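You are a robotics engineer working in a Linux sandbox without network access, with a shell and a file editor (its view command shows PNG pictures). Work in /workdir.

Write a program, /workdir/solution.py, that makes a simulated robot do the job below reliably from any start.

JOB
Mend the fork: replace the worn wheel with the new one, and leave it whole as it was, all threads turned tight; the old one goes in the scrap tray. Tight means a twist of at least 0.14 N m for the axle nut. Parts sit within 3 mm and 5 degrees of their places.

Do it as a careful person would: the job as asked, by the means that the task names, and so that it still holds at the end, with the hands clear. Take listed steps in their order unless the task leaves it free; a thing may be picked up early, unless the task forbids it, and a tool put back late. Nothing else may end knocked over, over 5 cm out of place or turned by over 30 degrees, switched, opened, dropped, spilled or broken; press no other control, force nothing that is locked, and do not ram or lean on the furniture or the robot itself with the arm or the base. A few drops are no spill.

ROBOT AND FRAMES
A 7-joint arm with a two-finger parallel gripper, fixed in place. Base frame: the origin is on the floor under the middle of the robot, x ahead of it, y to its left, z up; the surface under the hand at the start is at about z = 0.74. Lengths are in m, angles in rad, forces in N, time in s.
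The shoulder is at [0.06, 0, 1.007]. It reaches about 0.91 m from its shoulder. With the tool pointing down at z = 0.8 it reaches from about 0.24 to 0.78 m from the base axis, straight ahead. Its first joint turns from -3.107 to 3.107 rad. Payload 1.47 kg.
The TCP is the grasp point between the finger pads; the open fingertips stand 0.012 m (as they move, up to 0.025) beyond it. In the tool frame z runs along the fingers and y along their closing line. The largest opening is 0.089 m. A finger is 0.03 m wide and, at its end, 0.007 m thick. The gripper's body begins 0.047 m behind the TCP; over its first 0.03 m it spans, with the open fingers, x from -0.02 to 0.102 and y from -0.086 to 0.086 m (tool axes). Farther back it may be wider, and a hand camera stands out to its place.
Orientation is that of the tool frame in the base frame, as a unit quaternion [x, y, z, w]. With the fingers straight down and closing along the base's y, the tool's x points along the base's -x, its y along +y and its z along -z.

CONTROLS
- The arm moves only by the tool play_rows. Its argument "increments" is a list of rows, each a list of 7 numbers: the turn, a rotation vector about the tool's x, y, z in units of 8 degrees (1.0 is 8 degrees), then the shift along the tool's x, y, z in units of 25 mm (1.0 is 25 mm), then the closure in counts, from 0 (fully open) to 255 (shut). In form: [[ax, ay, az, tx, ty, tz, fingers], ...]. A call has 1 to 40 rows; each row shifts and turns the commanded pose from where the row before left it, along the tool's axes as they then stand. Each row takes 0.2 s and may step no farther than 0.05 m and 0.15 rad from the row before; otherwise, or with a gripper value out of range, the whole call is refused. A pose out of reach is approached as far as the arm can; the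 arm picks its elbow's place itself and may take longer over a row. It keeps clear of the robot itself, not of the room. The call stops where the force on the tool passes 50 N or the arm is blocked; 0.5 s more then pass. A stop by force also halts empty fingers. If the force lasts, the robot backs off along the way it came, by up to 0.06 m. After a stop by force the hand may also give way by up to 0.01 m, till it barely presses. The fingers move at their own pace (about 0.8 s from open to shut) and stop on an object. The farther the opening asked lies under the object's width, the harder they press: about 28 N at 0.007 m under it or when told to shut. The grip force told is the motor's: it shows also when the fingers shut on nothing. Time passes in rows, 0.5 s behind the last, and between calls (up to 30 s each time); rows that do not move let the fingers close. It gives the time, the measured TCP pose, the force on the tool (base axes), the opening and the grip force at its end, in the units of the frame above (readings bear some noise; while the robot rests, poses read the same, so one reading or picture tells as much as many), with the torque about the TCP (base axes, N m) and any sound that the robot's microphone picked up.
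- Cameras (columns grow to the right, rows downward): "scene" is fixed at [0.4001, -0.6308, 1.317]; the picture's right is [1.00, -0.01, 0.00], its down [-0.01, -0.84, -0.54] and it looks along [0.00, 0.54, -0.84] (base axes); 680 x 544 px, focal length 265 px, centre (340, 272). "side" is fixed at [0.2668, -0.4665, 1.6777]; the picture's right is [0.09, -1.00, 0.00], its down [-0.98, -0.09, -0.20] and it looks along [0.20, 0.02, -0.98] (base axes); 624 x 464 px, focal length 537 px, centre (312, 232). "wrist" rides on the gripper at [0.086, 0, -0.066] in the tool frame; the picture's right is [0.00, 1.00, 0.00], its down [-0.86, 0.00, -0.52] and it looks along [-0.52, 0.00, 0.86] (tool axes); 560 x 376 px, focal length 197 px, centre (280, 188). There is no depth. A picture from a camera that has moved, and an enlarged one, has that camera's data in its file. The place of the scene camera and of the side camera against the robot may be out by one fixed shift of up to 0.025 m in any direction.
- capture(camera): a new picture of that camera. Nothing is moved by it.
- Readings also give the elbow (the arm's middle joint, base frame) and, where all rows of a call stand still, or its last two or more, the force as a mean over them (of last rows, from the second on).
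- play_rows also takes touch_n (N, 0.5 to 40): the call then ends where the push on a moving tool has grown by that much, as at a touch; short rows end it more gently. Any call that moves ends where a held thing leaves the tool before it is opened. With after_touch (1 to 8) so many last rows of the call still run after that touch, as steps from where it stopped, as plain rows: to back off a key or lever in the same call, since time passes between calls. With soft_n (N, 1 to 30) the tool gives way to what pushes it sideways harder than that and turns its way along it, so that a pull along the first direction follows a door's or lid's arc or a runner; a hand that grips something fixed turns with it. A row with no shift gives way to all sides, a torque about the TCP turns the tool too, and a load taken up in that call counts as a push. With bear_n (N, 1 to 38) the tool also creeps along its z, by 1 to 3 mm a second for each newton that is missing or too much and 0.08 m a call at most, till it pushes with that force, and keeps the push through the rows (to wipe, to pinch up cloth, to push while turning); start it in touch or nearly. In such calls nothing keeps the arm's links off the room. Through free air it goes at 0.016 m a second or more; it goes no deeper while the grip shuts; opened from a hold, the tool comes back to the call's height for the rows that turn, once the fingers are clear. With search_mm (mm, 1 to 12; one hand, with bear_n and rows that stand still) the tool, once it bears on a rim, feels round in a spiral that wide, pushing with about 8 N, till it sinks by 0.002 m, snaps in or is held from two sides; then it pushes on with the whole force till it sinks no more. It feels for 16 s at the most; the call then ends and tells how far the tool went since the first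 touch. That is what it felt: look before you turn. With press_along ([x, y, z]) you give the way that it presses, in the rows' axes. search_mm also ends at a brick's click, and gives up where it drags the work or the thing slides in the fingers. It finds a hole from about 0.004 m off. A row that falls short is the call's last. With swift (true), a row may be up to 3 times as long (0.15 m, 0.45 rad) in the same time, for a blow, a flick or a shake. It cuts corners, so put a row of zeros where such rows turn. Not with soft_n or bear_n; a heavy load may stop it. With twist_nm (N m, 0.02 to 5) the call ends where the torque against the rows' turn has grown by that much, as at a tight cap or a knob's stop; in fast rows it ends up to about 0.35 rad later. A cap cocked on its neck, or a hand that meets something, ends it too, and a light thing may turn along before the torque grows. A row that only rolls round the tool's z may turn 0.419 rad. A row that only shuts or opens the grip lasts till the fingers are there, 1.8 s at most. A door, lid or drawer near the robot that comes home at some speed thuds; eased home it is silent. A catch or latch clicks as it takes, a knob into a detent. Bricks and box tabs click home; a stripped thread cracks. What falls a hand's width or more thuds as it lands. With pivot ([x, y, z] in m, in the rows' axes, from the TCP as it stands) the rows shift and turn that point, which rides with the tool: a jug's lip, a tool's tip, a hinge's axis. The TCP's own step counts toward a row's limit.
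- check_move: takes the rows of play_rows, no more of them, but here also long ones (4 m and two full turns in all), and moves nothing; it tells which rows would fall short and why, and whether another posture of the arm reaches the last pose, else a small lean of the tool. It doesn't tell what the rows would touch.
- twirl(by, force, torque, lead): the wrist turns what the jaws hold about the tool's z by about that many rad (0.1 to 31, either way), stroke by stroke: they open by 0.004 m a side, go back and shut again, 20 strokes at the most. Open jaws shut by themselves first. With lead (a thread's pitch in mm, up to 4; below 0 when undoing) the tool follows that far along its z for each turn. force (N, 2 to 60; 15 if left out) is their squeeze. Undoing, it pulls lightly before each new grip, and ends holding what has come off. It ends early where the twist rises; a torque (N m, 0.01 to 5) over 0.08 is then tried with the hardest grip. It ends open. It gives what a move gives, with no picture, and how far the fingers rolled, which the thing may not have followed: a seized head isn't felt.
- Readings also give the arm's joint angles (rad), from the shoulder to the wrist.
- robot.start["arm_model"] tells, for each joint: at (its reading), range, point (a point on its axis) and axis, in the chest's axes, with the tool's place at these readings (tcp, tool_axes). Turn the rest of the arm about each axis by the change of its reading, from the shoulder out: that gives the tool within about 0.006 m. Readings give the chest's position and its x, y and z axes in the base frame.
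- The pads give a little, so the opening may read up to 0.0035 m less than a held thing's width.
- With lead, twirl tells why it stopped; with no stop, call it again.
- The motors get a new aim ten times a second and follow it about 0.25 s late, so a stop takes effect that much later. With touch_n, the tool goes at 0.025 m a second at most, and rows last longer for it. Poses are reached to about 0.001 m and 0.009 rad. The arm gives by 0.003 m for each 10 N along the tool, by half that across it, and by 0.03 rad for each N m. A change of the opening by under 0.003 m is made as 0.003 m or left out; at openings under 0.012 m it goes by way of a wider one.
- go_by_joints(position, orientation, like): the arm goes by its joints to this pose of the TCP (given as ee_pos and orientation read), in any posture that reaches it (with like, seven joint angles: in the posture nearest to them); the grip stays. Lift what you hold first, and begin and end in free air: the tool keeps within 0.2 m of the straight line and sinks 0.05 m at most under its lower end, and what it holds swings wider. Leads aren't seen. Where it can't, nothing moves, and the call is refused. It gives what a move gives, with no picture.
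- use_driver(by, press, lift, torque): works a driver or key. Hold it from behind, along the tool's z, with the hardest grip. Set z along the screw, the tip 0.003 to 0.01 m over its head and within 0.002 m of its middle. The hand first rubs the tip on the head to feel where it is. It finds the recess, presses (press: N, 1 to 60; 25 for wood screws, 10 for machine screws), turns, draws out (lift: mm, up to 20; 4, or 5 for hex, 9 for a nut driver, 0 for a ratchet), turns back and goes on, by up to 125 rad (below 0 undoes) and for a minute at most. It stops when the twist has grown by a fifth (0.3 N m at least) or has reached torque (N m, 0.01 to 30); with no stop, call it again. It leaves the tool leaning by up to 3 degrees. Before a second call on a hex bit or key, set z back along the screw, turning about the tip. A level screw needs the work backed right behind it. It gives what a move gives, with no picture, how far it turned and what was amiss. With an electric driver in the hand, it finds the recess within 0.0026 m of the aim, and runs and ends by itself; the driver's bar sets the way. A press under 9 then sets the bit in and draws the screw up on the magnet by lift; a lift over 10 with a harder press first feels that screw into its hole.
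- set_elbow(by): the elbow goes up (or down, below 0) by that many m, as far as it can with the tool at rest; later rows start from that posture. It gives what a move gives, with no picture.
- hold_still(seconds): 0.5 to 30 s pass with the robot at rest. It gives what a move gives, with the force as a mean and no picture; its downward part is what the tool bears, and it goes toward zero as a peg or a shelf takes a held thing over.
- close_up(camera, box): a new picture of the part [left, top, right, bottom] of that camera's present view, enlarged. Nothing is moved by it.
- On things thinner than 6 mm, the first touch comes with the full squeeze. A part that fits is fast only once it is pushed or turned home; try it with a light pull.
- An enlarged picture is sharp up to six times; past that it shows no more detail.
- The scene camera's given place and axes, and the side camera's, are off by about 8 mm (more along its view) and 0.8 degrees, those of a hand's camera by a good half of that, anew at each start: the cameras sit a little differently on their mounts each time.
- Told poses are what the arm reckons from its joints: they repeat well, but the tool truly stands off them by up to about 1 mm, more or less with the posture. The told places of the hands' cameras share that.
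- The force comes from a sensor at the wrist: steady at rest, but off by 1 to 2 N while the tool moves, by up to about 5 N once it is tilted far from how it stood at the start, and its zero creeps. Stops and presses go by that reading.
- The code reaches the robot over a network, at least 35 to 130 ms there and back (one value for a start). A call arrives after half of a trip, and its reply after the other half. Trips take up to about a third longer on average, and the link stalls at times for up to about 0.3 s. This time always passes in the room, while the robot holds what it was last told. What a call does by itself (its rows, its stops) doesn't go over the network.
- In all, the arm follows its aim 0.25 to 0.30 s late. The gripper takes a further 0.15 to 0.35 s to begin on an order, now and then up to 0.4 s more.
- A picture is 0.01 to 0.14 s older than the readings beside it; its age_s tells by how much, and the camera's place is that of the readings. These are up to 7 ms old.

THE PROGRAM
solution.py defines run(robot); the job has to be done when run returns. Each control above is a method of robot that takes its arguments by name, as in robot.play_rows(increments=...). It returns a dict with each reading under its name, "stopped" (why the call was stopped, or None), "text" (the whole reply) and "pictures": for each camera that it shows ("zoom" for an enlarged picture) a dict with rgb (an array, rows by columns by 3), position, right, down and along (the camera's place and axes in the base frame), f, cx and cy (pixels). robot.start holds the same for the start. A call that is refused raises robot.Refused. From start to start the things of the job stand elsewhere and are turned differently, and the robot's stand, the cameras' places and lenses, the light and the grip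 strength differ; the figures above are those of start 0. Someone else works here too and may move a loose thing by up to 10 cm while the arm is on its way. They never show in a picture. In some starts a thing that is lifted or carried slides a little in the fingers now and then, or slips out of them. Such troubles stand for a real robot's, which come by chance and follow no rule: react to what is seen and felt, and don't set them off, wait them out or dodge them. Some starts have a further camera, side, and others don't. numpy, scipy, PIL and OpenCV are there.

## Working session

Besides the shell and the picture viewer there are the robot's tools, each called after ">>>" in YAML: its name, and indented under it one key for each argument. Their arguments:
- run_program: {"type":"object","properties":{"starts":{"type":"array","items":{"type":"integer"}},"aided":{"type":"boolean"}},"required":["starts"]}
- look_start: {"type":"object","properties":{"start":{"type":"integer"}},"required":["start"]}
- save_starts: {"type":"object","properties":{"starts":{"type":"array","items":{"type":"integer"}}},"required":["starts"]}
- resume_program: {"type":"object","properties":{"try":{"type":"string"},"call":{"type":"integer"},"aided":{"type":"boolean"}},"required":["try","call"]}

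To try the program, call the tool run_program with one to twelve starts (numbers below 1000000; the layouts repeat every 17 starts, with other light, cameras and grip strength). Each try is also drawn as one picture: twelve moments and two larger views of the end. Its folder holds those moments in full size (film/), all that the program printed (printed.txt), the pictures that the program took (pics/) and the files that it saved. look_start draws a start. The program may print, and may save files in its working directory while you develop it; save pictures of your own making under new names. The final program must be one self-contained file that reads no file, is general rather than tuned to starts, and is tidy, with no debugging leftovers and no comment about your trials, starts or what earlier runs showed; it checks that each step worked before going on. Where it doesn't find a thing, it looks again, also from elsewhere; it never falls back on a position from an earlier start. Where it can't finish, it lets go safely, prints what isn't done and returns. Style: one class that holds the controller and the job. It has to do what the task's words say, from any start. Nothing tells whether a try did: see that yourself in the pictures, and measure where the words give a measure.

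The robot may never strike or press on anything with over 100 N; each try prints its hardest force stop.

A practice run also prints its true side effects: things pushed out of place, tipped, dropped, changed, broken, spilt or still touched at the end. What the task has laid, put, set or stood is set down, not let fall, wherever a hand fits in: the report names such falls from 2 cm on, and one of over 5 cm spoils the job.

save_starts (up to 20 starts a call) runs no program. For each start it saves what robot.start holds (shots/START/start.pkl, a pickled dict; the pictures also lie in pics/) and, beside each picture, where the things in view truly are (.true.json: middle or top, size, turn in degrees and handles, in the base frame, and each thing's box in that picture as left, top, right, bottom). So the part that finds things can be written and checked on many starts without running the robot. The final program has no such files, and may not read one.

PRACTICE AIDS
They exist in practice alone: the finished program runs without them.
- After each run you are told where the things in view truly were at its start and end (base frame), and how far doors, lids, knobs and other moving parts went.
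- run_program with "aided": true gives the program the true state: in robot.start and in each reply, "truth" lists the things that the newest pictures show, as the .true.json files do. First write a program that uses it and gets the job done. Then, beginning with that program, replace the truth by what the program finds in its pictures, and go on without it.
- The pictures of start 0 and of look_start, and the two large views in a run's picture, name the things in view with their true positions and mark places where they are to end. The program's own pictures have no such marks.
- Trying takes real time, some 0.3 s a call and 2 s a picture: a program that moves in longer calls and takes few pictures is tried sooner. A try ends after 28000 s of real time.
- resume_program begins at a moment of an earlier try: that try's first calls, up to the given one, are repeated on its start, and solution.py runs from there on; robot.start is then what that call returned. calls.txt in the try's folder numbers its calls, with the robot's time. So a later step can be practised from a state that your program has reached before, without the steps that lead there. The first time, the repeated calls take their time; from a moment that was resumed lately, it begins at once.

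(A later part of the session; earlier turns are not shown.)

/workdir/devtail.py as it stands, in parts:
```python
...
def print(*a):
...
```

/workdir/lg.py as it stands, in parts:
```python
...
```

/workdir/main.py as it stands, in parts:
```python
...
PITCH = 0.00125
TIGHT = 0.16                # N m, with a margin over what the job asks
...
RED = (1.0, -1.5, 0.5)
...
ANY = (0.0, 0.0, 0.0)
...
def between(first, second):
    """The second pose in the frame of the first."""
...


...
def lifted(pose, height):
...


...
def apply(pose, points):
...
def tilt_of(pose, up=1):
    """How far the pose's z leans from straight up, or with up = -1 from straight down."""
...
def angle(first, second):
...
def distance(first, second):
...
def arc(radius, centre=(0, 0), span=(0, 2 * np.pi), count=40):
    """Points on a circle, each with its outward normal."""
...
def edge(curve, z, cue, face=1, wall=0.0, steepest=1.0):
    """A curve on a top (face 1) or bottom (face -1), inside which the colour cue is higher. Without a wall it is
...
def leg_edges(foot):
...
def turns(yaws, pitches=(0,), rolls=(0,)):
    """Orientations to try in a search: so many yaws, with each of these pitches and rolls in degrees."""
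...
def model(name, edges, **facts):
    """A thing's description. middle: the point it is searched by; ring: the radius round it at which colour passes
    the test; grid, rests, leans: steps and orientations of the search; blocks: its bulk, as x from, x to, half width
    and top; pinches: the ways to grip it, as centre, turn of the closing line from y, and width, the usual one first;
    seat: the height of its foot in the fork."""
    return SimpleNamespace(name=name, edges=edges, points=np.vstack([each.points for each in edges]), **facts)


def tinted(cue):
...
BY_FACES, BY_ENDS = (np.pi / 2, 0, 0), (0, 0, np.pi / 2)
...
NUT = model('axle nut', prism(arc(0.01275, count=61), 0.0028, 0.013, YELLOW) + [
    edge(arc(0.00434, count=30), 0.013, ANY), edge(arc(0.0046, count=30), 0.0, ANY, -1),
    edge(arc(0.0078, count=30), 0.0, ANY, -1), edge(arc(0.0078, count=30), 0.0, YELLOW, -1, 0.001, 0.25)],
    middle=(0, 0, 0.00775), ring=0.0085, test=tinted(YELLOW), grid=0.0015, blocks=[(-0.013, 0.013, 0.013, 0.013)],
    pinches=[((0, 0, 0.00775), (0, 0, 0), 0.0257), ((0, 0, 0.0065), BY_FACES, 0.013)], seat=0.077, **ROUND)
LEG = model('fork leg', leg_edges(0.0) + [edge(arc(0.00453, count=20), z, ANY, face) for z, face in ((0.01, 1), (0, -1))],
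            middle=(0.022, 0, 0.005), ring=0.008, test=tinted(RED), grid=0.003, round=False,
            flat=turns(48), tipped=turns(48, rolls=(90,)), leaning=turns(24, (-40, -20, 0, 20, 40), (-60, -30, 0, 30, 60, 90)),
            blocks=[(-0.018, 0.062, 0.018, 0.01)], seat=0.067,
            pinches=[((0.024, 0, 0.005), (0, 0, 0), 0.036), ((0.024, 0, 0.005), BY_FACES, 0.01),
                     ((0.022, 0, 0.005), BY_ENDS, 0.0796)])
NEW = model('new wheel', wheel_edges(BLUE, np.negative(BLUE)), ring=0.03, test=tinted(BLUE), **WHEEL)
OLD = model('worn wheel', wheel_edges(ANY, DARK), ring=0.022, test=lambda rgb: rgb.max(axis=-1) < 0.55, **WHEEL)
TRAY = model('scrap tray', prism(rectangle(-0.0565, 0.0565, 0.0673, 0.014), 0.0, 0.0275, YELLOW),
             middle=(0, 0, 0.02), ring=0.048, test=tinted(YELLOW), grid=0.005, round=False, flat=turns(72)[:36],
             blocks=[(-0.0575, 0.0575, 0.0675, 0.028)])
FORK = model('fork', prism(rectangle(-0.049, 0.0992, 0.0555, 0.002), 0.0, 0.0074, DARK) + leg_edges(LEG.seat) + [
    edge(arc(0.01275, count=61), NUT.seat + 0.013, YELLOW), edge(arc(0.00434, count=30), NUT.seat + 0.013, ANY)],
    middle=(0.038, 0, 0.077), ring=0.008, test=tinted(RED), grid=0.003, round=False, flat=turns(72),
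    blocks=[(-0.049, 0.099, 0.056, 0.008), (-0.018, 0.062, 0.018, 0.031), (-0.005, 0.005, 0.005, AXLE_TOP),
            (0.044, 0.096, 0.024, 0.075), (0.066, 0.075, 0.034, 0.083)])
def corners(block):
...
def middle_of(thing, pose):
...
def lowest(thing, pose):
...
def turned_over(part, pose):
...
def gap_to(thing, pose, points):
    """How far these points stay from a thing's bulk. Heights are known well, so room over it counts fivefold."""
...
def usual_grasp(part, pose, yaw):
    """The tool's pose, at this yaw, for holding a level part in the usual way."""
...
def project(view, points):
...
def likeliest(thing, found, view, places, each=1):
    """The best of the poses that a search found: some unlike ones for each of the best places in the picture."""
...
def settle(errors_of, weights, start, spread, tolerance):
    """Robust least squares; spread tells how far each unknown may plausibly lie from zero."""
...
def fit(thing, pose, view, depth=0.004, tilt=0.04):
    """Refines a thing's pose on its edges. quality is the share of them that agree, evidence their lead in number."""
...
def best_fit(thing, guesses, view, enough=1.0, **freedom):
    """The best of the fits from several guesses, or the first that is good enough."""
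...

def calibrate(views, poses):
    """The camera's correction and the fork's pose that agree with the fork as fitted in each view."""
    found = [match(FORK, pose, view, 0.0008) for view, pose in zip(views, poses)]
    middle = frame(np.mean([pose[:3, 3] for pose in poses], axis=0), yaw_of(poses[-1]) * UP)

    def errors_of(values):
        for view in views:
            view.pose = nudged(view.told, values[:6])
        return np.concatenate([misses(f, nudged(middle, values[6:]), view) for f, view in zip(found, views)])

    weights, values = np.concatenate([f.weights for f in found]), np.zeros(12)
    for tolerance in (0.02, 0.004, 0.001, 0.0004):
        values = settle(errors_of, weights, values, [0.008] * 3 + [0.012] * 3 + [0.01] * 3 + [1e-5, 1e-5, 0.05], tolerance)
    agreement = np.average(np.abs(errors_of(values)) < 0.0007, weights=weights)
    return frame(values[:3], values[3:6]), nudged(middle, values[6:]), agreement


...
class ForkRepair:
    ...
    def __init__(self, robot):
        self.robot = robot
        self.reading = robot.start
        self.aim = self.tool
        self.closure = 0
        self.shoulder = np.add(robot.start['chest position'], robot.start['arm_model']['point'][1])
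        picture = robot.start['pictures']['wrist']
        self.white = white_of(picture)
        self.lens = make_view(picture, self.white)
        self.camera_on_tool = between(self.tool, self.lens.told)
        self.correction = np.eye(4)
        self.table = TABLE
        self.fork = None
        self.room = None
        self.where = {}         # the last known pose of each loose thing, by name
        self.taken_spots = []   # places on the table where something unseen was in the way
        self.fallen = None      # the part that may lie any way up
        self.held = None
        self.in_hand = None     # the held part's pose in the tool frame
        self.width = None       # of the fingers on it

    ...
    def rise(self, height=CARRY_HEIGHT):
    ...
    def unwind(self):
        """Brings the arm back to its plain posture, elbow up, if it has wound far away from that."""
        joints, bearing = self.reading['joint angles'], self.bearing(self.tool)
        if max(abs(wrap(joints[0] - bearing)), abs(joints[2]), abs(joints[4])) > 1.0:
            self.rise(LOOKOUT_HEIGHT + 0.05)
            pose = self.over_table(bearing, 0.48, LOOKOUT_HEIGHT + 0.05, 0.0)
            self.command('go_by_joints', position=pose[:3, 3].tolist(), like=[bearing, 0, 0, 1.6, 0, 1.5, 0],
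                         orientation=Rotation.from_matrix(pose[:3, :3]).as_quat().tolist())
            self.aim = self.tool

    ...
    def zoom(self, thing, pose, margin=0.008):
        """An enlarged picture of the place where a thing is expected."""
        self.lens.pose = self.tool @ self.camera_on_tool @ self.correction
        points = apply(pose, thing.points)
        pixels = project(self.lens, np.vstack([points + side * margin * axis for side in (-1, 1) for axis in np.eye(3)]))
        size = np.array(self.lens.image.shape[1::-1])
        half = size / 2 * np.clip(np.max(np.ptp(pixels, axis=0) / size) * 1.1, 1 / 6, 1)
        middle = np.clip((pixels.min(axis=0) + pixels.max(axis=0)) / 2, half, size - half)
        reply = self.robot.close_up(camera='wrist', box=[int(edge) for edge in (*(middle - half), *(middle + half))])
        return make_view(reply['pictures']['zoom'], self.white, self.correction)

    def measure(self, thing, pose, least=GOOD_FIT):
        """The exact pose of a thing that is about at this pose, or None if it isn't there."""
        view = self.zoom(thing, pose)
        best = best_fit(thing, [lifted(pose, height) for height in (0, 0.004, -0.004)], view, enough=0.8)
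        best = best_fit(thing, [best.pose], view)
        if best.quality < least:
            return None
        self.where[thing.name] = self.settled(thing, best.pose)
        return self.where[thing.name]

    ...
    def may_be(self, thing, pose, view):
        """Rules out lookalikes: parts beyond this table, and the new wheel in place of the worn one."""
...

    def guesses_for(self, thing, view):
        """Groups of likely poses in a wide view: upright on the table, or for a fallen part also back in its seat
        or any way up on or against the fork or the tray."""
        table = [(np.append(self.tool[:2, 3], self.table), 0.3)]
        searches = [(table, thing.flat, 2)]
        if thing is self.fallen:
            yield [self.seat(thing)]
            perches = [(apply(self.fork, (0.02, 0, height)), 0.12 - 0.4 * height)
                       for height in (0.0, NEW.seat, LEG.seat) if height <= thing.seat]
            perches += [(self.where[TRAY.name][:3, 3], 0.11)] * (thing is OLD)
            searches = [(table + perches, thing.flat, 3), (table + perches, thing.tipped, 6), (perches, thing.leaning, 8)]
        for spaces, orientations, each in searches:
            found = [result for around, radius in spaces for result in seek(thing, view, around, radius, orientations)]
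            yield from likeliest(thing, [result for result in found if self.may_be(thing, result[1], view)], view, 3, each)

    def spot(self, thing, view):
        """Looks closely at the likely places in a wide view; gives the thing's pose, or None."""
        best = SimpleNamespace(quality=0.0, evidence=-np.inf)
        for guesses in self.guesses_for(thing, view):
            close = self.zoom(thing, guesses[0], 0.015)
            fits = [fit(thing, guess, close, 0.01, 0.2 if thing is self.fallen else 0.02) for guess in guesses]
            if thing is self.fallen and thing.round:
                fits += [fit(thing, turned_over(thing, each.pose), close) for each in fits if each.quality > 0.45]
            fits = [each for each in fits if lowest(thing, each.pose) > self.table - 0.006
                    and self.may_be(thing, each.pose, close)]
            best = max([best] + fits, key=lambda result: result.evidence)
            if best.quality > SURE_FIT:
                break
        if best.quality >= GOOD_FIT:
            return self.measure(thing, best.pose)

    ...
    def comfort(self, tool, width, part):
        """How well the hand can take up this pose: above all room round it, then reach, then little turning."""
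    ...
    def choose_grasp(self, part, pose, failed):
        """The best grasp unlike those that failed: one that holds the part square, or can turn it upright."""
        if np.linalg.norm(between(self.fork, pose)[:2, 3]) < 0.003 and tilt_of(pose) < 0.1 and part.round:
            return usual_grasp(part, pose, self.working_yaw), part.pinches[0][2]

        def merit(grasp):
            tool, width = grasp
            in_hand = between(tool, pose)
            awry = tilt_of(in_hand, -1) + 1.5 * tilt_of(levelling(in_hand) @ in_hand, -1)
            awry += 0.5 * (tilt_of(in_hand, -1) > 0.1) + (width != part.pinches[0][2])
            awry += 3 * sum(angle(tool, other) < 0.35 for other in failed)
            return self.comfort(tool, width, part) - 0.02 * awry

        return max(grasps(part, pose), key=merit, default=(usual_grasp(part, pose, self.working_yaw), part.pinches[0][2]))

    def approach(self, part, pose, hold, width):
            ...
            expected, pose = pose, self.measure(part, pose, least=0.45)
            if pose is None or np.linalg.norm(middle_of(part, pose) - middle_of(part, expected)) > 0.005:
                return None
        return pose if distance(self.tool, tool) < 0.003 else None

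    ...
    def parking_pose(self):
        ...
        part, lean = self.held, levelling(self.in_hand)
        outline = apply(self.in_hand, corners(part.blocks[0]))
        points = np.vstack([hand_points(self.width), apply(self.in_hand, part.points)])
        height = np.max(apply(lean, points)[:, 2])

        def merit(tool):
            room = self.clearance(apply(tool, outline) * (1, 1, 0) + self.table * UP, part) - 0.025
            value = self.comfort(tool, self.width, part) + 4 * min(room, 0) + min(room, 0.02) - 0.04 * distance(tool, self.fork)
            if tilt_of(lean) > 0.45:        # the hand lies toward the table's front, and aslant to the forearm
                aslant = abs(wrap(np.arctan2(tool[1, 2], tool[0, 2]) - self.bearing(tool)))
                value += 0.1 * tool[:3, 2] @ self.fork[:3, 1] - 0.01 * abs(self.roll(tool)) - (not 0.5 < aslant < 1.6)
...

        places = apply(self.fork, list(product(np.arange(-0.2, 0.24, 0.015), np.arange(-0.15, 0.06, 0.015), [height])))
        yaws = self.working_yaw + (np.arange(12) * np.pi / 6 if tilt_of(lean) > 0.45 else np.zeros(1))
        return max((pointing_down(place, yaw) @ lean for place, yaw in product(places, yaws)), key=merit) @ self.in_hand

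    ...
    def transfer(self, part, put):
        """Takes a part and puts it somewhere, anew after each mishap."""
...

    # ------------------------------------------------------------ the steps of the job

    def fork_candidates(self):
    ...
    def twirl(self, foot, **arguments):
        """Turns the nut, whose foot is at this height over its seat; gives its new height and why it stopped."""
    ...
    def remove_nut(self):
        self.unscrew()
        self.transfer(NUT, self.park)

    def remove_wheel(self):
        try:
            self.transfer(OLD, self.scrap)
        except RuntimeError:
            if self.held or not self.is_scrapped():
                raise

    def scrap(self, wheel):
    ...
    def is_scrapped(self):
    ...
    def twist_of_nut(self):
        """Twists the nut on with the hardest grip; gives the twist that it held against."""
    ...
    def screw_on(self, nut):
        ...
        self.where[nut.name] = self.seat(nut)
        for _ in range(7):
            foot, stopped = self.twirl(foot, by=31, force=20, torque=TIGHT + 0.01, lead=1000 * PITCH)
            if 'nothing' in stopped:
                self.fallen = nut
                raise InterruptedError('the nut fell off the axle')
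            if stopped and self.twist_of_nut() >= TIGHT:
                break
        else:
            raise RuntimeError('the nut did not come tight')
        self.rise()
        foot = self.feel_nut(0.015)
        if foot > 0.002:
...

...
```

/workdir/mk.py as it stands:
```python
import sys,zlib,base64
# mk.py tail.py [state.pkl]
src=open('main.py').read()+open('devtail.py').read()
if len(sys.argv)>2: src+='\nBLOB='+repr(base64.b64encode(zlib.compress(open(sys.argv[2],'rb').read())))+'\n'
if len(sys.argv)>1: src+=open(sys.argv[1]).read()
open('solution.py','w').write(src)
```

```bash
cd /workdir; cp main.py main_v2.py; cat > ed1.py <<'E'
s=open('main.py').read()
def rep(a,b):
    global s
    assert s.count(a)==1,(s.count(a),a); s=s.replace(a,b)
rep('''    the test; grid, rests, leans: steps and orientations of the search; blocks: its bulk, as x from, x to, half width
    and top; pinches: the ways to grip it, as centre, turn of the closing line from y, and width, the usual one first;
    seat: the height of its foot in the fork."""''',
'''    the test; grid: the step of the search; flat, tipped, leaning: its orientations; blocks: the thing's bulk, as x
    from, x to, half width and top; pinches: the ways to grip it, as centre, turn of the closing line from y, and
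    width, the usual one first; seat: the height of its foot in the fork."""''')
rep('''def calibrate(views, poses):''','''def either_way_up(part, pose, view):
    """The better of the fits of a round part at this pose and turned over."""
    return best_fit(part, [pose, turned_over(part, pose)], view, depth=0.01, tilt=0.2)


def calibrate(views, poses):''')
rep('''        best = best_fit(thing, [best.pose], view)
        if best.quality < least:''','''        if thing is self.fallen and thing.round:
            best = either_way_up(thing, best.pose, view)
        best = fit(thing, best.pose, view)
        if best.quality < least:''')
rep('''                fits += [fit(thing, turned_over(thing, each.pose), close) for each in fits if each.quality > 0.45]
            fits = [each for each in fits if lowest(thing, each.pose) > self.table - 0.006
                    and self.may_be(thing, each.pose, close)]
''','''                fits = [either_way_up(thing, each.pose, close) for each in fits if each.quality > 0.45]
            fits = [each for each in fits if self.may_be(thing, each.pose, close) and self.has_room(thing, each.pose)]
''')
rep('''    def guesses_for(self, thing, view):''','''    def has_room(self, thing, pose):
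        """Rules out poses that reach into the table or, for round parts, into the fork."""
        points = apply(lifted(pose, 0.006), thing.points)
        return points[:, 2].min() > self.table and (not thing.round or gap_to(FORK, self.fork, points) > -0.006)

    def guesses_for(self, thing, view):''')
rep('''            if pose is None or np.linalg.norm(middle_of(part, pose) - middle_of(part, expected)) > 0.005:
                return None
''','''            if pose is None or angle(pose, expected) > 1.0:
                return None
            if np.linalg.norm(middle_of(part, pose) - middle_of(part, expected)) > 0.005:
                return None
''')
rep('''        outline = apply(self.in_hand, corners(part.blocks[0]))
''','''        outline = apply(self.in_hand, part.points[::3])
''')
rep('''        places = apply(self.fork, list(product(np.arange(-0.2, 0.24, 0.015), np.arange(-0.15, 0.06, 0.015), [height])))
''','''        places = apply(self.fork, list(product(np.arange(-0.2, 0.24, 0.015), np.arange(-0.15, 0.06, 0.015), [height])))
        places = places[np.linalg.norm((places - self.where[TRAY.name][:3, 3])[:, :2], axis=1) > 0.07]
''')
rep('''abs(joints[4])) > 1.0:''','''abs(joints[4])) > 1.3:''')
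rep('''    # ------------------------------------------------------------ the steps of the job
''','''    def attempt(self, part, put):
        """A transfer that tells whether it worked; a failure ends the job only if it leaves the hand full."""
        try:
            self.transfer(part, put)
        except RuntimeError as trouble:
            if self.held:
                raise
            print(f'For now, {trouble}.')
            return False
        return True

    # ------------------------------------------------------------ the steps of the job
''')
rep('''        self.transfer(NUT, self.park)

    def remove_wheel(self):
        try:
            self.transfer(OLD, self.scrap)
        except RuntimeError:
            if self.held or not self.is_scrapped():
                raise
''','''        self.nut_parked = self.attempt(NUT, self.park)

    def remove_wheel(self):
        """Scraps the worn wheel, and fetches the nut if that has fallen where the wheel was in the way."""
        if not (self.attempt(OLD, self.scrap) or self.is_scrapped()):
            raise RuntimeError('the worn wheel is not in the tray')
        if not self.nut_parked:
            self.fallen = NUT
            self.transfer(NUT, self.park)
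''')
rep('''        self.held = None
        self.in_hand = None     #''','''        self.nut_parked = False
        self.held = None
        self.in_hand = None     #''')
rep('''        for _ in range(7):
            foot, stopped = self.twirl(foot, by=31, force=20, torque=TIGHT + 0.01, lead=1000 * PITCH)
            if 'nothing' in stopped:
                self.fallen = nut
                raise InterruptedError('the nut fell off the axle')
            if stopped and self.twist_of_nut() >= TIGHT:
                break
        else:
            raise RuntimeError('the nut did not come tight')
        self.rise()
''','''        for _ in range(7):
            foot, stopped = self.twirl(foot, by=31, force=20, torque=TIGHT + 0.01, lead=1000 * PITCH)
            tight = stopped and 'nothing' not in stopped and self.twist_of_nut() >= TIGHT
            if tight or 'nothing' in stopped:
                break
        self.rise()
        if not tight:
            self.fallen = nut
            raise InterruptedError('the nut did not come tight')
''')
open('main.py','w').write(s)
E
python ed1.py; python -c "import main"; awk 'length>120{print FILENAME":"FNR": "length}' main.py
```

```text
main.py:182: 122
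main.py:184: 127
main.py:452: 123
main.py:626: 121
main.py:706: 122
main.py:709: 123
main.py:782: 122
main.py:884: 128
```

```bash
cd /workdir; cat > ed2.py <<'E'
s=open('main.py').read()
def rep(a,b):
    global s
    assert s.count(a)==1,(s.count(a),a); s=s.replace(a,b)
rep('''LEG = model('fork leg', leg_edges(0.0) + [edge(arc(0.00453, count=20), z, ANY, face) for z, face in ((0.01, 1), (0, -1))],
            middle=(0.022, 0, 0.005), ring=0.008, test=tinted(RED), grid=0.003, round=False,
            flat=turns(48), tipped=turns(48, rolls=(90,)), leaning=turns(24, (-40, -20, 0, 20, 40), (-60, -30, 0, 30, 60, 90)),
            blocks=[(-0.018, 0.062, 0.018, 0.01)], seat=0.067,
            pinches=[((0.024, 0, 0.005), (0, 0, 0), 0.036), ((0.024, 0, 0.005), BY_FACES, 0.01),
                     ((0.022, 0, 0.005), BY_ENDS, 0.0796)])
''','''LEG = model('fork leg', leg_edges(0.0) + [
    edge(arc(0.00453, count=20), 0.01, ANY), edge(arc(0.00453, count=20), 0.0, ANY, -1)],
    middle=(0.022, 0, 0.005), ring=0.008, test=tinted(RED), grid=0.003, round=False, flat=turns(48),
    tipped=turns(48, rolls=(90,)), leaning=turns(24, (-40, -20, 0, 20, 40), (-60, -30, 0, 30, 60, 90)),
    blocks=[(-0.018, 0.062, 0.018, 0.01)], seat=0.067,
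    pinches=[((0.024, 0, 0.005), (0, 0, 0), 0.036), ((0.024, 0, 0.005), BY_FACES, 0.01),
             ((0.022, 0, 0.005), BY_ENDS, 0.0796)])
''')
rep('''    for tolerance in (0.02, 0.004, 0.001, 0.0004):
        values = settle(errors_of, weights, values, [0.008] * 3 + [0.012] * 3 + [0.01] * 3 + [1e-5, 1e-5, 0.05], tolerance)
''','''    spread = [0.008] * 3 + [0.012] * 3 + [0.01] * 3 + [1e-5, 1e-5, 0.05]
    for tolerance in (0.02, 0.004, 0.001, 0.0004):
        values = settle(errors_of, weights, values, spread, tolerance)
''')
rep('''        pixels = project(self.lens, np.vstack([points + side * margin * axis for side in (-1, 1) for axis in np.eye(3)]))
''','''        pixels = project(self.lens, np.vstack([points + margin * way for way in (*np.eye(3), *-np.eye(3))]))
''')
rep('''            searches = [(table + perches, thing.flat, 3), (table + perches, thing.tipped, 6), (perches, thing.leaning, 8)]
''','''            anywhere = table + perches
            searches = [(anywhere, thing.flat, 3), (anywhere, thing.tipped, 6), (perches, thing.leaning, 8)]
''')
rep('''            yield from likeliest(thing, [result for result in found if self.may_be(thing, result[1], view)], view, 3, each)
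''','''            found = [(score, pose) for score, pose in found if self.may_be(thing, pose, view)]
            yield from likeliest(thing, found, view, 3, each)
''')
rep('''        if np.linalg.norm(between(self.fork, pose)[:2, 3]) < 0.003 and tilt_of(pose) < 0.1 and part.round:
            return usual_grasp(part, pose, self.working_yaw), part.pinches[0][2]
''','''        usual = usual_grasp(part, pose, self.working_yaw), part.pinches[0][2]
        if np.linalg.norm(between(self.fork, pose)[:2, 3]) < 0.003 and tilt_of(pose) < 0.1 and part.round:
            return usual
''')
rep('''default=(usual_grasp(part, pose, self.working_yaw), part.pinches[0][2]))''','''default=usual)''')
rep('''            value = self.comfort(tool, self.width, part) + 4 * min(room, 0) + min(room, 0.02) - 0.04 * distance(tool, self.fork)
''','''            value = self.comfort(tool, self.width, part) + 4 * min(room, 0) + min(room, 0.02)
            value -= 0.04 * distance(tool, self.fork)
''')
open('main.py','w').write(s)
E
python ed2.py; python -c "import main"; awk 'length>120{print FILENAME":"FNR": "length}' main.py; python mk.py chaos.py
```

```text
(no output)
```

>>> run_program:
  starts: [77,78,79,80,81,82,83,84]
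  aided: true

```text
start 77: the program ran to its end; ended at 967 s after 289 calls; force stops 0; side effects: none; picture: runs/028_start77/film.png
truly, at the start (base frame, m): new wheel middle [0.361, -0.262, 0.757], turned 125.0 degrees; red fork leg middle [0.47, -0.392, 0.812], turned -90.0 degrees; axle nut middle [0.47, -0.37, 0.824], turned -90.0 degrees; worn wheel middle [0.47, -0.37, 0.789], turned -90.0 degrees; scrap tray top [0.558, -0.556, 0.744], turned -67.0 degrees; roller bearing middle [0.445, -0.02, 0.744], turned 71.0 degrees; shaft nut middle [0.36, -0.015, 0.747], turned -90.0 degrees; orange star wheel middle [0.495, 0.055, 0.747], turned 2.0 degrees; belt pulley middle [0.375, 0.065, 0.748], turned -90.0 degrees; roller shaft middle [0.46, 0.18, 0.83], turned -90.0 degrees
truly, at the end (base frame, m): new wheel middle [0.47, -0.37, 0.789], turned -172.0 degrees; red fork leg middle [0.471, -0.392, 0.812], turned -90.0 degrees; axle nut middle [0.47, -0.37, 0.824], turned 91.0 degrees; worn wheel middle [0.558, -0.557, 0.761], turned 143.0 degrees; scrap tray top [0.557, -0.555, 0.744], turned -67.0 degrees; scrap tray middle [0.557, -0.555, 0.754], turned -67.0 degrees; fork leaflet middle [0.805, -0.436, 0.873], turned -91.0 degrees
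Trying again: the axle nut slipped out of the fingers.
Trying again: the fork leg slipped out of the fingers.
Trying again: the worn wheel slipped out of the fingers.
Trying again: the new wheel slipped out of the fingers.
Done: the new wheel is fitted, the nut is home and tight, and the worn wheel lies in the tray.

start 78: the program ran to its end; ended at 683 s after 223 calls; force stops 0; side effects: none; picture: runs/028_start78/film.png
truly, at the start (base frame, m): new wheel middle [0.312, 0.526, 0.757], turned 164.0 degrees; red fork leg middle [0.47, 0.408, 0.812], turned -90.0 degrees; axle nut middle [0.47, 0.43, 0.824], turned -90.0 degrees; worn wheel middle [0.47, 0.43, 0.789], turned -90.0 degrees; scrap tray top [0.409, 0.226, 0.744], turned -103.0 degrees; scrap tray middle [0.409, 0.226, 0.754], turned -103.0 degrees; fork leaflet middle [0.692, 0.297, 0.873], turned -80.0 degrees
truly, at the end (base frame, m): new wheel middle [0.47, 0.43, 0.789], turned -116.0 degrees; red fork leg middle [0.47, 0.408, 0.812], turned -90.0 degrees; axle nut middle [0.47, 0.43, 0.824], turned -97.0 degrees; worn wheel middle [0.408, 0.227, 0.761], turned -107.0 degrees; scrap tray top [0.408, 0.226, 0.744], turned -103.0 degrees; scrap tray middle [0.408, 0.226, 0.754], turned -103.0 degrees; fork leaflet middle [0.692, 0.297, 0.873], turned -80.0 degrees
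Trying again: the fork leg slipped out of the fingers.
Trying again: the worn wheel slipped out of the fingers.
Done: the new wheel is fitted, the nut is home and tight, and the worn wheel lies in the tray.

start 79: the program ran to its end; ended at 862 s after 345 calls; force stops 0; side effects: none; picture: runs/028_start79/film.png
truly, at the start (base frame, m): new wheel middle [0.159, 0.579, 0.757], turned -13.0 degrees; red fork leg middle [0.327, 0.55, 0.812], turned -45.0 degrees; axle nut middle [0.311, 0.566, 0.824], turned -45.0 degrees; worn wheel middle [0.311, 0.566, 0.789], turned -45.0 degrees; scrap tray top [0.449, 0.386, 0.744], turned -77.0 degrees; shaft nut middle [-0.018, 0.739, 0.747], turned -45.0 degrees; roller bearing middle [0.046, 0.795, 0.744], turned 116.0 degrees; scrap tray middle [0.449, 0.386, 0.754], turned -77.0 degrees
truly, at the end (base frame, m): new wheel middle [0.311, 0.566, 0.789], turned -19.0 degrees; red fork leg middle [0.327, 0.551, 0.812], turned -45.0 degrees; axle nut middle [0.311, 0.566, 0.824], turned -57.0 degrees; worn wheel middle [0.45, 0.385, 0.761], turned 122.0 degrees; scrap tray top [0.45, 0.386, 0.744], turned -77.0 degrees; scrap tray middle [0.45, 0.386, 0.754], turned -77.0 degrees; fork leaflet middle [0.549, 0.738, 0.873], turned -59.0 degrees
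Trying again: the fork leg slipped out of the fingers.
Trying again: the fork leg slipped out of the fingers.
Trying again: the worn wheel slipped out of the fingers.
Trying again: the fork leg slipped out of the fingers.
Trying again: the axle nut slipped out of the fingers.
Done: the new wheel is fitted, the nut is home and tight, and the worn wheel lies in the tray.

start 80: the program ran to its end; ended at 1069 s after 517 calls; force stops 0; side effects: none; picture: runs/028_start80/film.png
truly, at the start (base frame, m): new wheel middle [0.448, -0.337, 0.757], turned 153.0 degrees; red fork leg middle [0.52, -0.492, 0.812], turned -90.0 degrees; axle nut middle [0.52, -0.47, 0.824], turned -90.0 degrees; worn wheel middle [0.52, -0.47, 0.789], turned -90.0 degrees; scrap tray top [0.399, -0.631, 0.744], turned -58.0 degrees; shaft nut middle [0.41, -0.115, 0.747], turned -90.0 degrees
truly, at the end (base frame, m): new wheel middle [0.52, -0.47, 0.789], turned 149.0 degrees; red fork leg middle [0.474, -0.456, 0.751], turned -126.0 degrees; axle nut middle [0.551, -0.359, 0.747], turned 49.0 degrees; worn wheel middle [0.4, -0.631, 0.761], turned 99.0 degrees; scrap tray top [0.399, -0.631, 0.744], turned -58.0 degrees; scrap tray middle [0.399, -0.631, 0.754], turned -58.0 degrees; fork leaflet middle [0.784, -0.534, 0.873], turned -108.0 degrees; roller bearing middle [0.495, -0.12, 0.744], turned 71.0 degrees
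Trying again: the axle nut slipped out of the fingers.
Trying again: the fork leg slipped out of the fingers.
Trying again: the fork leg slipped out of the fingers.
Trying again: the worn wheel slipped out of the fingers.
Trying again: the fork leg slipped out of the fingers.
Trying again: the fork leg slipped out of the fingers.
Stopped: the fork leg could not be gripped. Not done: put the fork leg back; screw the axle nut tight; check the tray and clear the hand.

start 81: the program ran to its end; ended at 744 s after 393 calls; force stops 0; side effects: sf bald was dropped, not set down; picture: runs/028_start81/film.png
truly, at the start (base frame, m): new wheel middle [0.551, 0.223, 0.757], turned 42.0 degrees; red fork leg middle [0.716, 0.161, 0.812], turned -45.0 degrees; axle nut middle [0.7, 0.177, 0.824], turned -45.0 degrees; worn wheel middle [0.7, 0.177, 0.789], turned -45.0 degrees; scrap tray top [0.742, -0.041, 0.744], turned -59.0 degrees; shaft nut middle [0.371, 0.35, 0.747], turned -45.0 degrees; roller bearing middle [0.435, 0.407, 0.744], turned 116.0 degrees; belt pulley middle [0.325, 0.417, 0.748], turned -45.0 degrees; orange star wheel middle [0.417, 0.495, 0.747], turned 47.0 degrees; roller shaft middle [0.304, 0.559, 0.83], turned -45.0 degrees
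truly, at the end (base frame, m): new wheel middle [0.551, 0.223, 0.757], turned 42.0 degrees; red fork leg middle [0.599, 0.087, 0.745], turned -45.0 degrees; axle nut middle [0.642, 0.276, 0.747], turned -53.0 degrees; worn wheel middle [0.611, 0.329, 0.769], turned -120.0 degrees; scrap tray top [0.624, 0.339, 0.751], turned -135.0 degrees; scrap tray middle [0.623, 0.339, 0.761], turned -135.0 degrees; roller bearing middle [0.435, 0.407, 0.744], turned 116.0 degrees; shaft nut middle [0.371, 0.35, 0.747], turned -45.0 degrees; orange star wheel middle [0.417, 0.495, 0.747], turned 47.0 degrees; belt pulley middle [0.325, 0.417, 0.748], turned -45.0 degrees; fork leaflet middle [0.982, 0.317, 0.873], turned -32.0 degrees
Trying again: the fork leg slipped out of the fingers.
Trying again: the fork leg slipped out of the fingers.
Trying again: the fork leg slipped out of the fingers.
Trying again: the fork leg slipped out of the fingers.
Trying again: the worn wheel slipped out of the fingers.
Trying again: the worn wheel slipped out of the fingers.
Stopped: the scrap tray was not found. Not done: put the worn wheel in the scrap tray; fit the new wheel; put the fork leg back; screw the axle nut tight; check the tray and clear the hand.

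start 82: the program ran to its end; ended at 759 s after 443 calls; force stops 0; side effects: none; picture: runs/028_start82/film.png
truly, at the start (base frame, m): new wheel middle [0.312, 0.4, 0.757], turned -118.0 degrees; red fork leg middle [0.47, 0.408, 0.812], turned -90.0 degrees; axle nut middle [0.47, 0.43, 0.824], turned -90.0 degrees; worn wheel middle [0.47, 0.43, 0.789], turned -90.0 degrees; scrap tray top [0.504, 0.249, 0.744], turned -73.0 degrees; scrap tray middle [0.504, 0.249, 0.754], turned -73.0 degrees
truly, at the end (base frame, m): new wheel middle [0.47, 0.43, 0.789], turned 141.0 degrees; red fork leg middle [0.47, 0.408, 0.812], turned -90.0 degrees; axle nut middle [0.487, 0.746, 0.753], turned -98.0 degrees; worn wheel middle [0.524, 0.228, 0.761], turned 83.0 degrees; scrap tray top [0.523, 0.228, 0.744], turned -81.0 degrees; scrap tray middle [0.523, 0.228, 0.754], turned -81.0 degrees; fork leaflet middle [0.714, 0.357, 0.873], turned -88.0 degrees
Trying again: the fork leg slipped out of the fingers.
Trying again: the fork leg slipped out of the fingers.
Trying again: the worn wheel slipped out of the fingers.
Trying again: the worn wheel slipped out of the fingers.
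Trying again: the worn wheel slipped out of the fingers.
Trying again: the fork leg slipped out of the fingers.
Trying again: the axle nut slipped out of the fingers.
Trying again: the axle nut slipped out of the fingers.
Trying again: the axle nut slipped out of the fingers.
Stopped: the axle nut was not found. Not done: screw the axle nut tight; check the tray and clear the hand.

start 83: the program ran to its end; ended at 920 s after 385 calls; force stops 0; side effects: none; picture: runs/028_start83/film.png
truly, at the start (base frame, m): new wheel middle [0.385, 0.55, 0.757], turned -145.0 degrees; red fork leg middle [0.47, 0.408, 0.812], turned -90.0 degrees; axle nut middle [0.47, 0.43, 0.824], turned -90.0 degrees; worn wheel middle [0.47, 0.43, 0.789], turned -90.0 degrees; scrap tray top [0.461, 0.241, 0.744], turned -103.0 degrees; scrap tray middle [0.461, 0.241, 0.754], turned -103.0 degrees; teal camp t-shirt middle [0.45, -0.298, 0.766], its own corners (two of the hem, then the upper outer ends) [[0.395, -0.321, 0.746], [0.42, -0.274, 0.742], [0.459, -0.332, 0.741], [0.448, -0.152, 0.747]], the middle of its top edge [0.489, -0.26, 0.742], 20% lying open
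truly, at the end (base frame, m): new wheel middle [0.47, 0.43, 0.789], turned -80.0 degrees; red fork leg middle [0.47, 0.408, 0.812], turned -90.0 degrees; axle nut middle [0.47, 0.43, 0.824], turned -136.0 degrees; worn wheel middle [0.461, 0.241, 0.761], turned 107.0 degrees; scrap tray top [0.461, 0.241, 0.744], turned -103.0 degrees; scrap tray middle [0.461, 0.241, 0.754], turned -103.0 degrees; fork leaflet middle [0.709, 0.308, 0.873], turned -104.0 degrees
Trying again: the axle nut slipped out of the fingers.
Trying again: the axle nut slipped out of the fingers.
Trying again: the fork leg slipped out of the fingers.
Trying again: the fork leg slipped out of the fingers.
Trying again: the fork leg slipped out of the fingers.
Trying again: the worn wheel slipped out of the fingers.
Done: the new wheel is fitted, the nut is home and tight, and the worn wheel lies in the tray.

start 84: the program ran to its end; ended at 1389 s after 676 calls; force stops 0; side effects: none; picture: runs/028_start84/film.png
truly, at the start (base frame, m): new wheel middle [0.498, -0.221, 0.757], turned -77.0 degrees; red fork leg middle [0.47, -0.392, 0.812], turned -90.0 degrees; axle nut middle [0.47, -0.37, 0.824], turned -90.0 degrees; worn wheel middle [0.47, -0.37, 0.789], turned -90.0 degrees; scrap tray top [0.334, -0.513, 0.744], turned -62.0 degrees; shaft nut middle [0.36, -0.015, 0.747], turned -90.0 degrees; roller shaft middle [0.46, 0.18, 0.83], turned -90.0 degrees; roller bearing middle [0.445, -0.02, 0.744], turned 71.0 degrees; belt pulley middle [0.375, 0.065, 0.748], turned -90.0 degrees; orange star wheel middle [0.495, 0.055, 0.747], turned 2.0 degrees
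truly, at the end (base frame, m): new wheel middle [0.47, -0.37, 0.789], turned 7.0 degrees; red fork leg middle [0.471, -0.392, 0.812], turned -90.0 degrees; axle nut middle [0.47, -0.37, 0.824], turned 93.0 degrees; worn wheel middle [0.32, -0.511, 0.761], turned 170.0 degrees; scrap tray top [0.321, -0.511, 0.744], turned -56.0 degrees; scrap tray middle [0.321, -0.511, 0.754], turned -56.0 degrees; fork leaflet middle [0.727, -0.444, 0.873], turned -108.0 degrees
Trying again: the axle nut slipped out of the fingers.
Trying again: the axle nut slipped out of the fingers.
Trying again: the axle nut slipped out of the fingers.
Trying again: the axle nut slipped out of the fingers.
Trying again: the axle nut slipped out of the fingers.
Trying again: the axle nut slipped out of the fingers.
Trying again: the axle nut slipped out of the fingers.
For now, the axle nut could not be put in its place.
Trying again: the worn wheel slipped out of the fingers.
Trying again: the worn wheel slipped out of the fingers.
Trying again: the worn wheel slipped out of the fingers.
Trying again: the axle nut slipped out of the fingers.
Trying again: the fork leg slipped out of the fingers.
Trying again: the axle nut slipped out of the fingers.
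Done: the new wheel is fitted, the nut is home and tight, and the worn wheel lies in the tray.
```

```bash
cd /workdir; python lg.py 028_start80; python lg.py 028_start81; python lg.py 028_start82; python lg.py 028_start84
```

```text
# 028_start80
    stop 27 twirl None it turns too hard, or the strokes slip, at about 0.33 N m [0.52, -0.4714, 0.8522] [0.1, 0.1, 0]
    stop 29 twirl None it turns too hard, or the strokes slip, at about 0.33 N m [0.5198, -0.471, 0.8528] [0.3, 0.4, 0]
   DROP 35 axle nut from [-92. 24 134] to [-78 22 7] tilt 0
    spot 41 [-77 22 0] y89 t0 cpu0.5
   DROP 76 fork leg from [ -19 -120 115] to [ -25 -109 5] tilt 0
    spot 82 [ -44 -114 0. ] y12 t0 cpu0.5
   DROP 118 fork leg from [ -20 -134 110] to [ -26 -149 5] tilt 0
    spot 124 [ -44. -139 0. ] y-28 t0 cpu0.4
   DROP 158 worn wheel from [ 95 -68 140] to [ 4 -164 24] tilt 161
    spot 171 [ 17 -148 37] y-88 t90 cpu8.2
    spot 186 [ 5 -170 40] y-90 t161 cpu3.0
    spot 225 [-106 -147. 39] y1 t90 cpu2.9
   DROP 312 fork leg from [ -20 -132 70] to [ -28 -139 5] tilt 0
    spot 318 [ -47 -133 0. ] y-18 t0 cpu0.3
   DROP 331 fork leg from [ 14 -28 134] to [-15 -45 11] tilt 0
    spot 343 [-30 -33. 4] y-35 t0 cpu8.3
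    spot 363 [-30 -33 5] y-35 t0 cpu11.2
    spot 383 [-31 -33 5] y-35 t0 cpu6.9
    spot 401 [-31 -34. 4] y-35 t0 cpu7.0
   (1 none) spot 432 [-26 -32 2] y-36 t7 cpu10.4
   (1 none) spot 466 [-25 -30 5] y-36 t17 cpu11.4
    spot 487 [-27. -32 2] y-36 t7 cpu10.3
    spot 508 [-26 -32 2] y-36 t7 cpu11.1
   PRINT Stopped: the fork leg could not be gripped. Not done: put the fork leg back; screw the axle nut tight; check the t
   END 517 1068 142.722006849 elbow 1.08 wound 0.73
# 028_start81
   DROP 51 fork leg from [ -5 -134 111] to [ -10 -139 18] tilt 90
    spot 59 [ 18 -150 18] y167 t90 cpu0.5
    spot 72 [ 14. -149 17] y167 t90 cpu0.5
    spot 89 [ -32. -131 18. ] y-12 t90 cpu0.5
    spot 116 [ 50 -142 0. ] y178 t0 cpu0.4
   DROP 128 fork leg from [ 26 -142 90] to [ 31. -140 5] tilt 0
    spot 134 [ 51 -134 0. ] y-164 t0 cpu0.3
   DROP 146 fork leg from [ 27 -141. 84] to [ 30 -139 5] tilt 0
    spot 152 [ 51 -134 0. ] y-165 t0 cpu0.3
   DROP 165 fork leg from [ -5 -135 133] to [ -5 -123 18] tilt 90
    spot 175 [ 15 -132 17] y170 t90 cpu1.9
    spot 200 [ 42 -171 0. ] y91 t0 cpu0.4
   DROP 232 worn wheel from [ -0 0 135] to [ 1 -0 49] tilt 0
    spot 246 [ 0 -0 31] y-0 t0 cpu10.1
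   DROP 260 worn wheel from [ 185 -125 140] to [ 197 -135 21] tilt 0
    spot 265 [ 196 -135 4] y45 t0 cpu0.3
   (12 none)SHORT 351 row 6 (row 6: the arm is stretched; short by 0.005 m and 0.122 rad)
   SHORT 352 row 1 (row 1: the arm is stretched; short by 0.004 m and 0.07 rad)
   (1 none)SHORT 359 row 4 (row 4: the arm is stretched; short by 0.005 m and 0.052 rad)
   (1 none)SHORT 366 row 4 (row 4: the arm is stretched; short by 0.001 m and 0.052 rad)
   SHORT 367 row 1 (row 1: the arm is stretched; short by 0.001 m and 0.087 rad)
   (1 none)PRINT Stopped: the scrap tray was not found. Not done: put the worn wheel in the scrap tray; fit the new wheel; put the 
   END 393 744 52.491253138 elbow 1.1028 wound 0.8
# 028_start82
   DROP 48 fork leg from [ 24. 0 121] to [21 0 72] tilt 1
    spot 53 [ 1 -0 69] y0 t4 cpu0.1
   DROP 66 fork leg from [ -95 -119 135] to [-108 -94 5] tilt 0
   (1 none) spot 81 [-123 -110 0. ] y44 t0 cpu0.3
   DROP 115 worn wheel from [132 24 140] to [210 61 42] tilt 90
    spot 128 [223 48 42] y-137 t90 cpu7.8
   UNWIND 152 was 2.29 [0.26, 0.003, 0.548, 1.686, -0.003, 1.449, -0.002]
    spot 157 [ 174 -133 0] y89 t0 cpu0.3
   DROP 169 worn wheel from [ 173 -133. 96] to [ 171 -123 17] tilt 0
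    spot 175 [ 173. -124. 0.] y89 t0 cpu0.3
    stop 185 play_rows 15 stopped in row 9: the held thing left the tool [0.3461, 0.2563, 0.8016] [0.2, 0.2, -0]
    spot 191 [ 172 -123 0. ] y89 t0 cpu0.3
    spot 209 [202 51 -0. ] y-170 t0 cpu0.4
   DROP 262 fork leg from [-14 -39 134] to [-49 -65 9] tilt 11
    spot 268 [-68 -69 3] y11 t11 cpu1.1
   DROP 302 axle nut from [-110 -0 135. ] to [-115 38 7] tilt 180
    spot 308 [-114 38 13] y89 t180 cpu0.4
    stop 318 play_rows 15 stopped in row 7: the held thing left the tool [0.5071, 0.548, 0.8033] [0.0, 0.6, -0]
    spot 324 [-116 46. 13. ] y89 t180 cpu0.4
    stop 340 play_rows 3 stopped in row 9: the held thing left the tool [0.4401, 0.5396, 0.7868] [0.4, 0.9, -0]
   (15 none)PRINT Stopped: the axle nut was not found. Not done: screw the axle nut tight; check the tray and clear the hand.
   END 443 759 59.968817769 elbow 1.079 wound 0.68
# 028_start84
   UNWIND 1 was 0.12 [-0.206, 0.01, 0.12, 1.677, 0.0, 1.456, -0.002]
    stop 28 play_rows None stopped in row 5: the held thing left the tool [0.3493, -0.3195, 0.8753] [0.0, -0.4, 0]
    spot 34 [ -57 -122 13] y89 t180 cpu0.4
   DROP 46 axle nut from [ -63 -123 91] to [ -56 -123. 6] tilt 180
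    spot 52 [ -56 -122 13. ] y89 t180 cpu0.3
    spot 83 [-108 -79 12] y178 t90 cpu1.8
   DROP 95 axle nut from [-115 -67. 74] to [-103 -50 6] tilt 180
    spot 101 [-103 -51. 13. ] y89 t180 cpu0.5
    spot 132 [-108 -78 12] y-0 t90 cpu1.8
    stop 144 play_rows None stopped in row 9: the held thing left the tool [0.3798, -0.2592, 0.9113] [-0.2, -0.1, 0]
    spot 151 [-114. -136 13. ] y89 t180 cpu0.5
    stop 161 play_rows 15 stopped in row 5: the held thing left the tool [0.3275, -0.2546, 0.7931] [-0.4, -0.4, 0]
    spot 167 [-110 -137 13] y89 t180 cpu0.5
    stop 177 play_rows 15 stopped in row 19: the held thing left the tool [0.3261, -0.2577, 0.8594] [-0.1, -0.5, 0]
    spot 189 [-146 -127 13] y-90 t180 cpu1.9
    spot 221 [-100 -79 12] y-179 t90 cpu2.1
   UNWIND 245 was 2.27 [-0.463, 0.007, -0.274, 1.679, 0.002, 1.454, 0.002]
    spot 250 [-110 -69 0. ] y89 t0 cpu0.5
   DROP 262 axle nut from [-111 -69 124] to [-98 -43 6] tilt 180
    spot 268 [-98 -43 13. ] y89 t180 cpu0.4
   PRINT For now, the axle nut could not be put in its place.
   DROP 324 worn wheel from [ 0 0 119] to [ 1. -0 48] tilt 0
    spot 338 [ 0 0 31] y0 t0 cpu9.7
   DROP 352 worn wheel from [105 -96. 139] to [ 172 -157 25] tilt 167
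    spot 365 [ 169 -159. 43] y-169 t166 cpu7.1
    spot 395 [184 -11. 38] y7 t90 cpu2.3
   DROP 439 worn wheel from [239. -66 85] to [237 -64 16] tilt 0
    spot 445 [238 -63 0. ] y89 t0 cpu0.2
    spot 463 [ 140. -150 1] y-145 t0 cpu0.4
    spot 486 [-108 -79 12] y-170 t90 cpu1.9
    stop 496 play_rows 15 stopped in row 5: the held thing left the tool [0.4022, -0.2541, 0.7964] [-0.1, -0.4, 0]
    spot 509 [-101 -77 12] y178 t90 cpu3.0
   UNWIND 533 was 2.29 [-0.487, 0.01, -0.22, 1.676, 0.002, 1.461, 0.002]
    spot 538 [-124 -71 0. ] y89 t0 cpu0.4
    stop 592 play_rows 15 stopped in row 5: the held thing left the tool [0.3506, -0.3492, 0.7872] [0.1, -0.2, 0]
    spot 598 [ -44 -119 0. ] y0 t0 cpu0.5
    stop 630 play_rows 15 stopped in row 10: the held thing left the tool [0.3955, -0.2436, 0.8116] [-0.1, -0.2, 0]
    spot 636 [-127. -62 0. ] y89 t0 cpu0.4
   END 676 1388 98.403703892 elbow 0.984 wound 0.88
```

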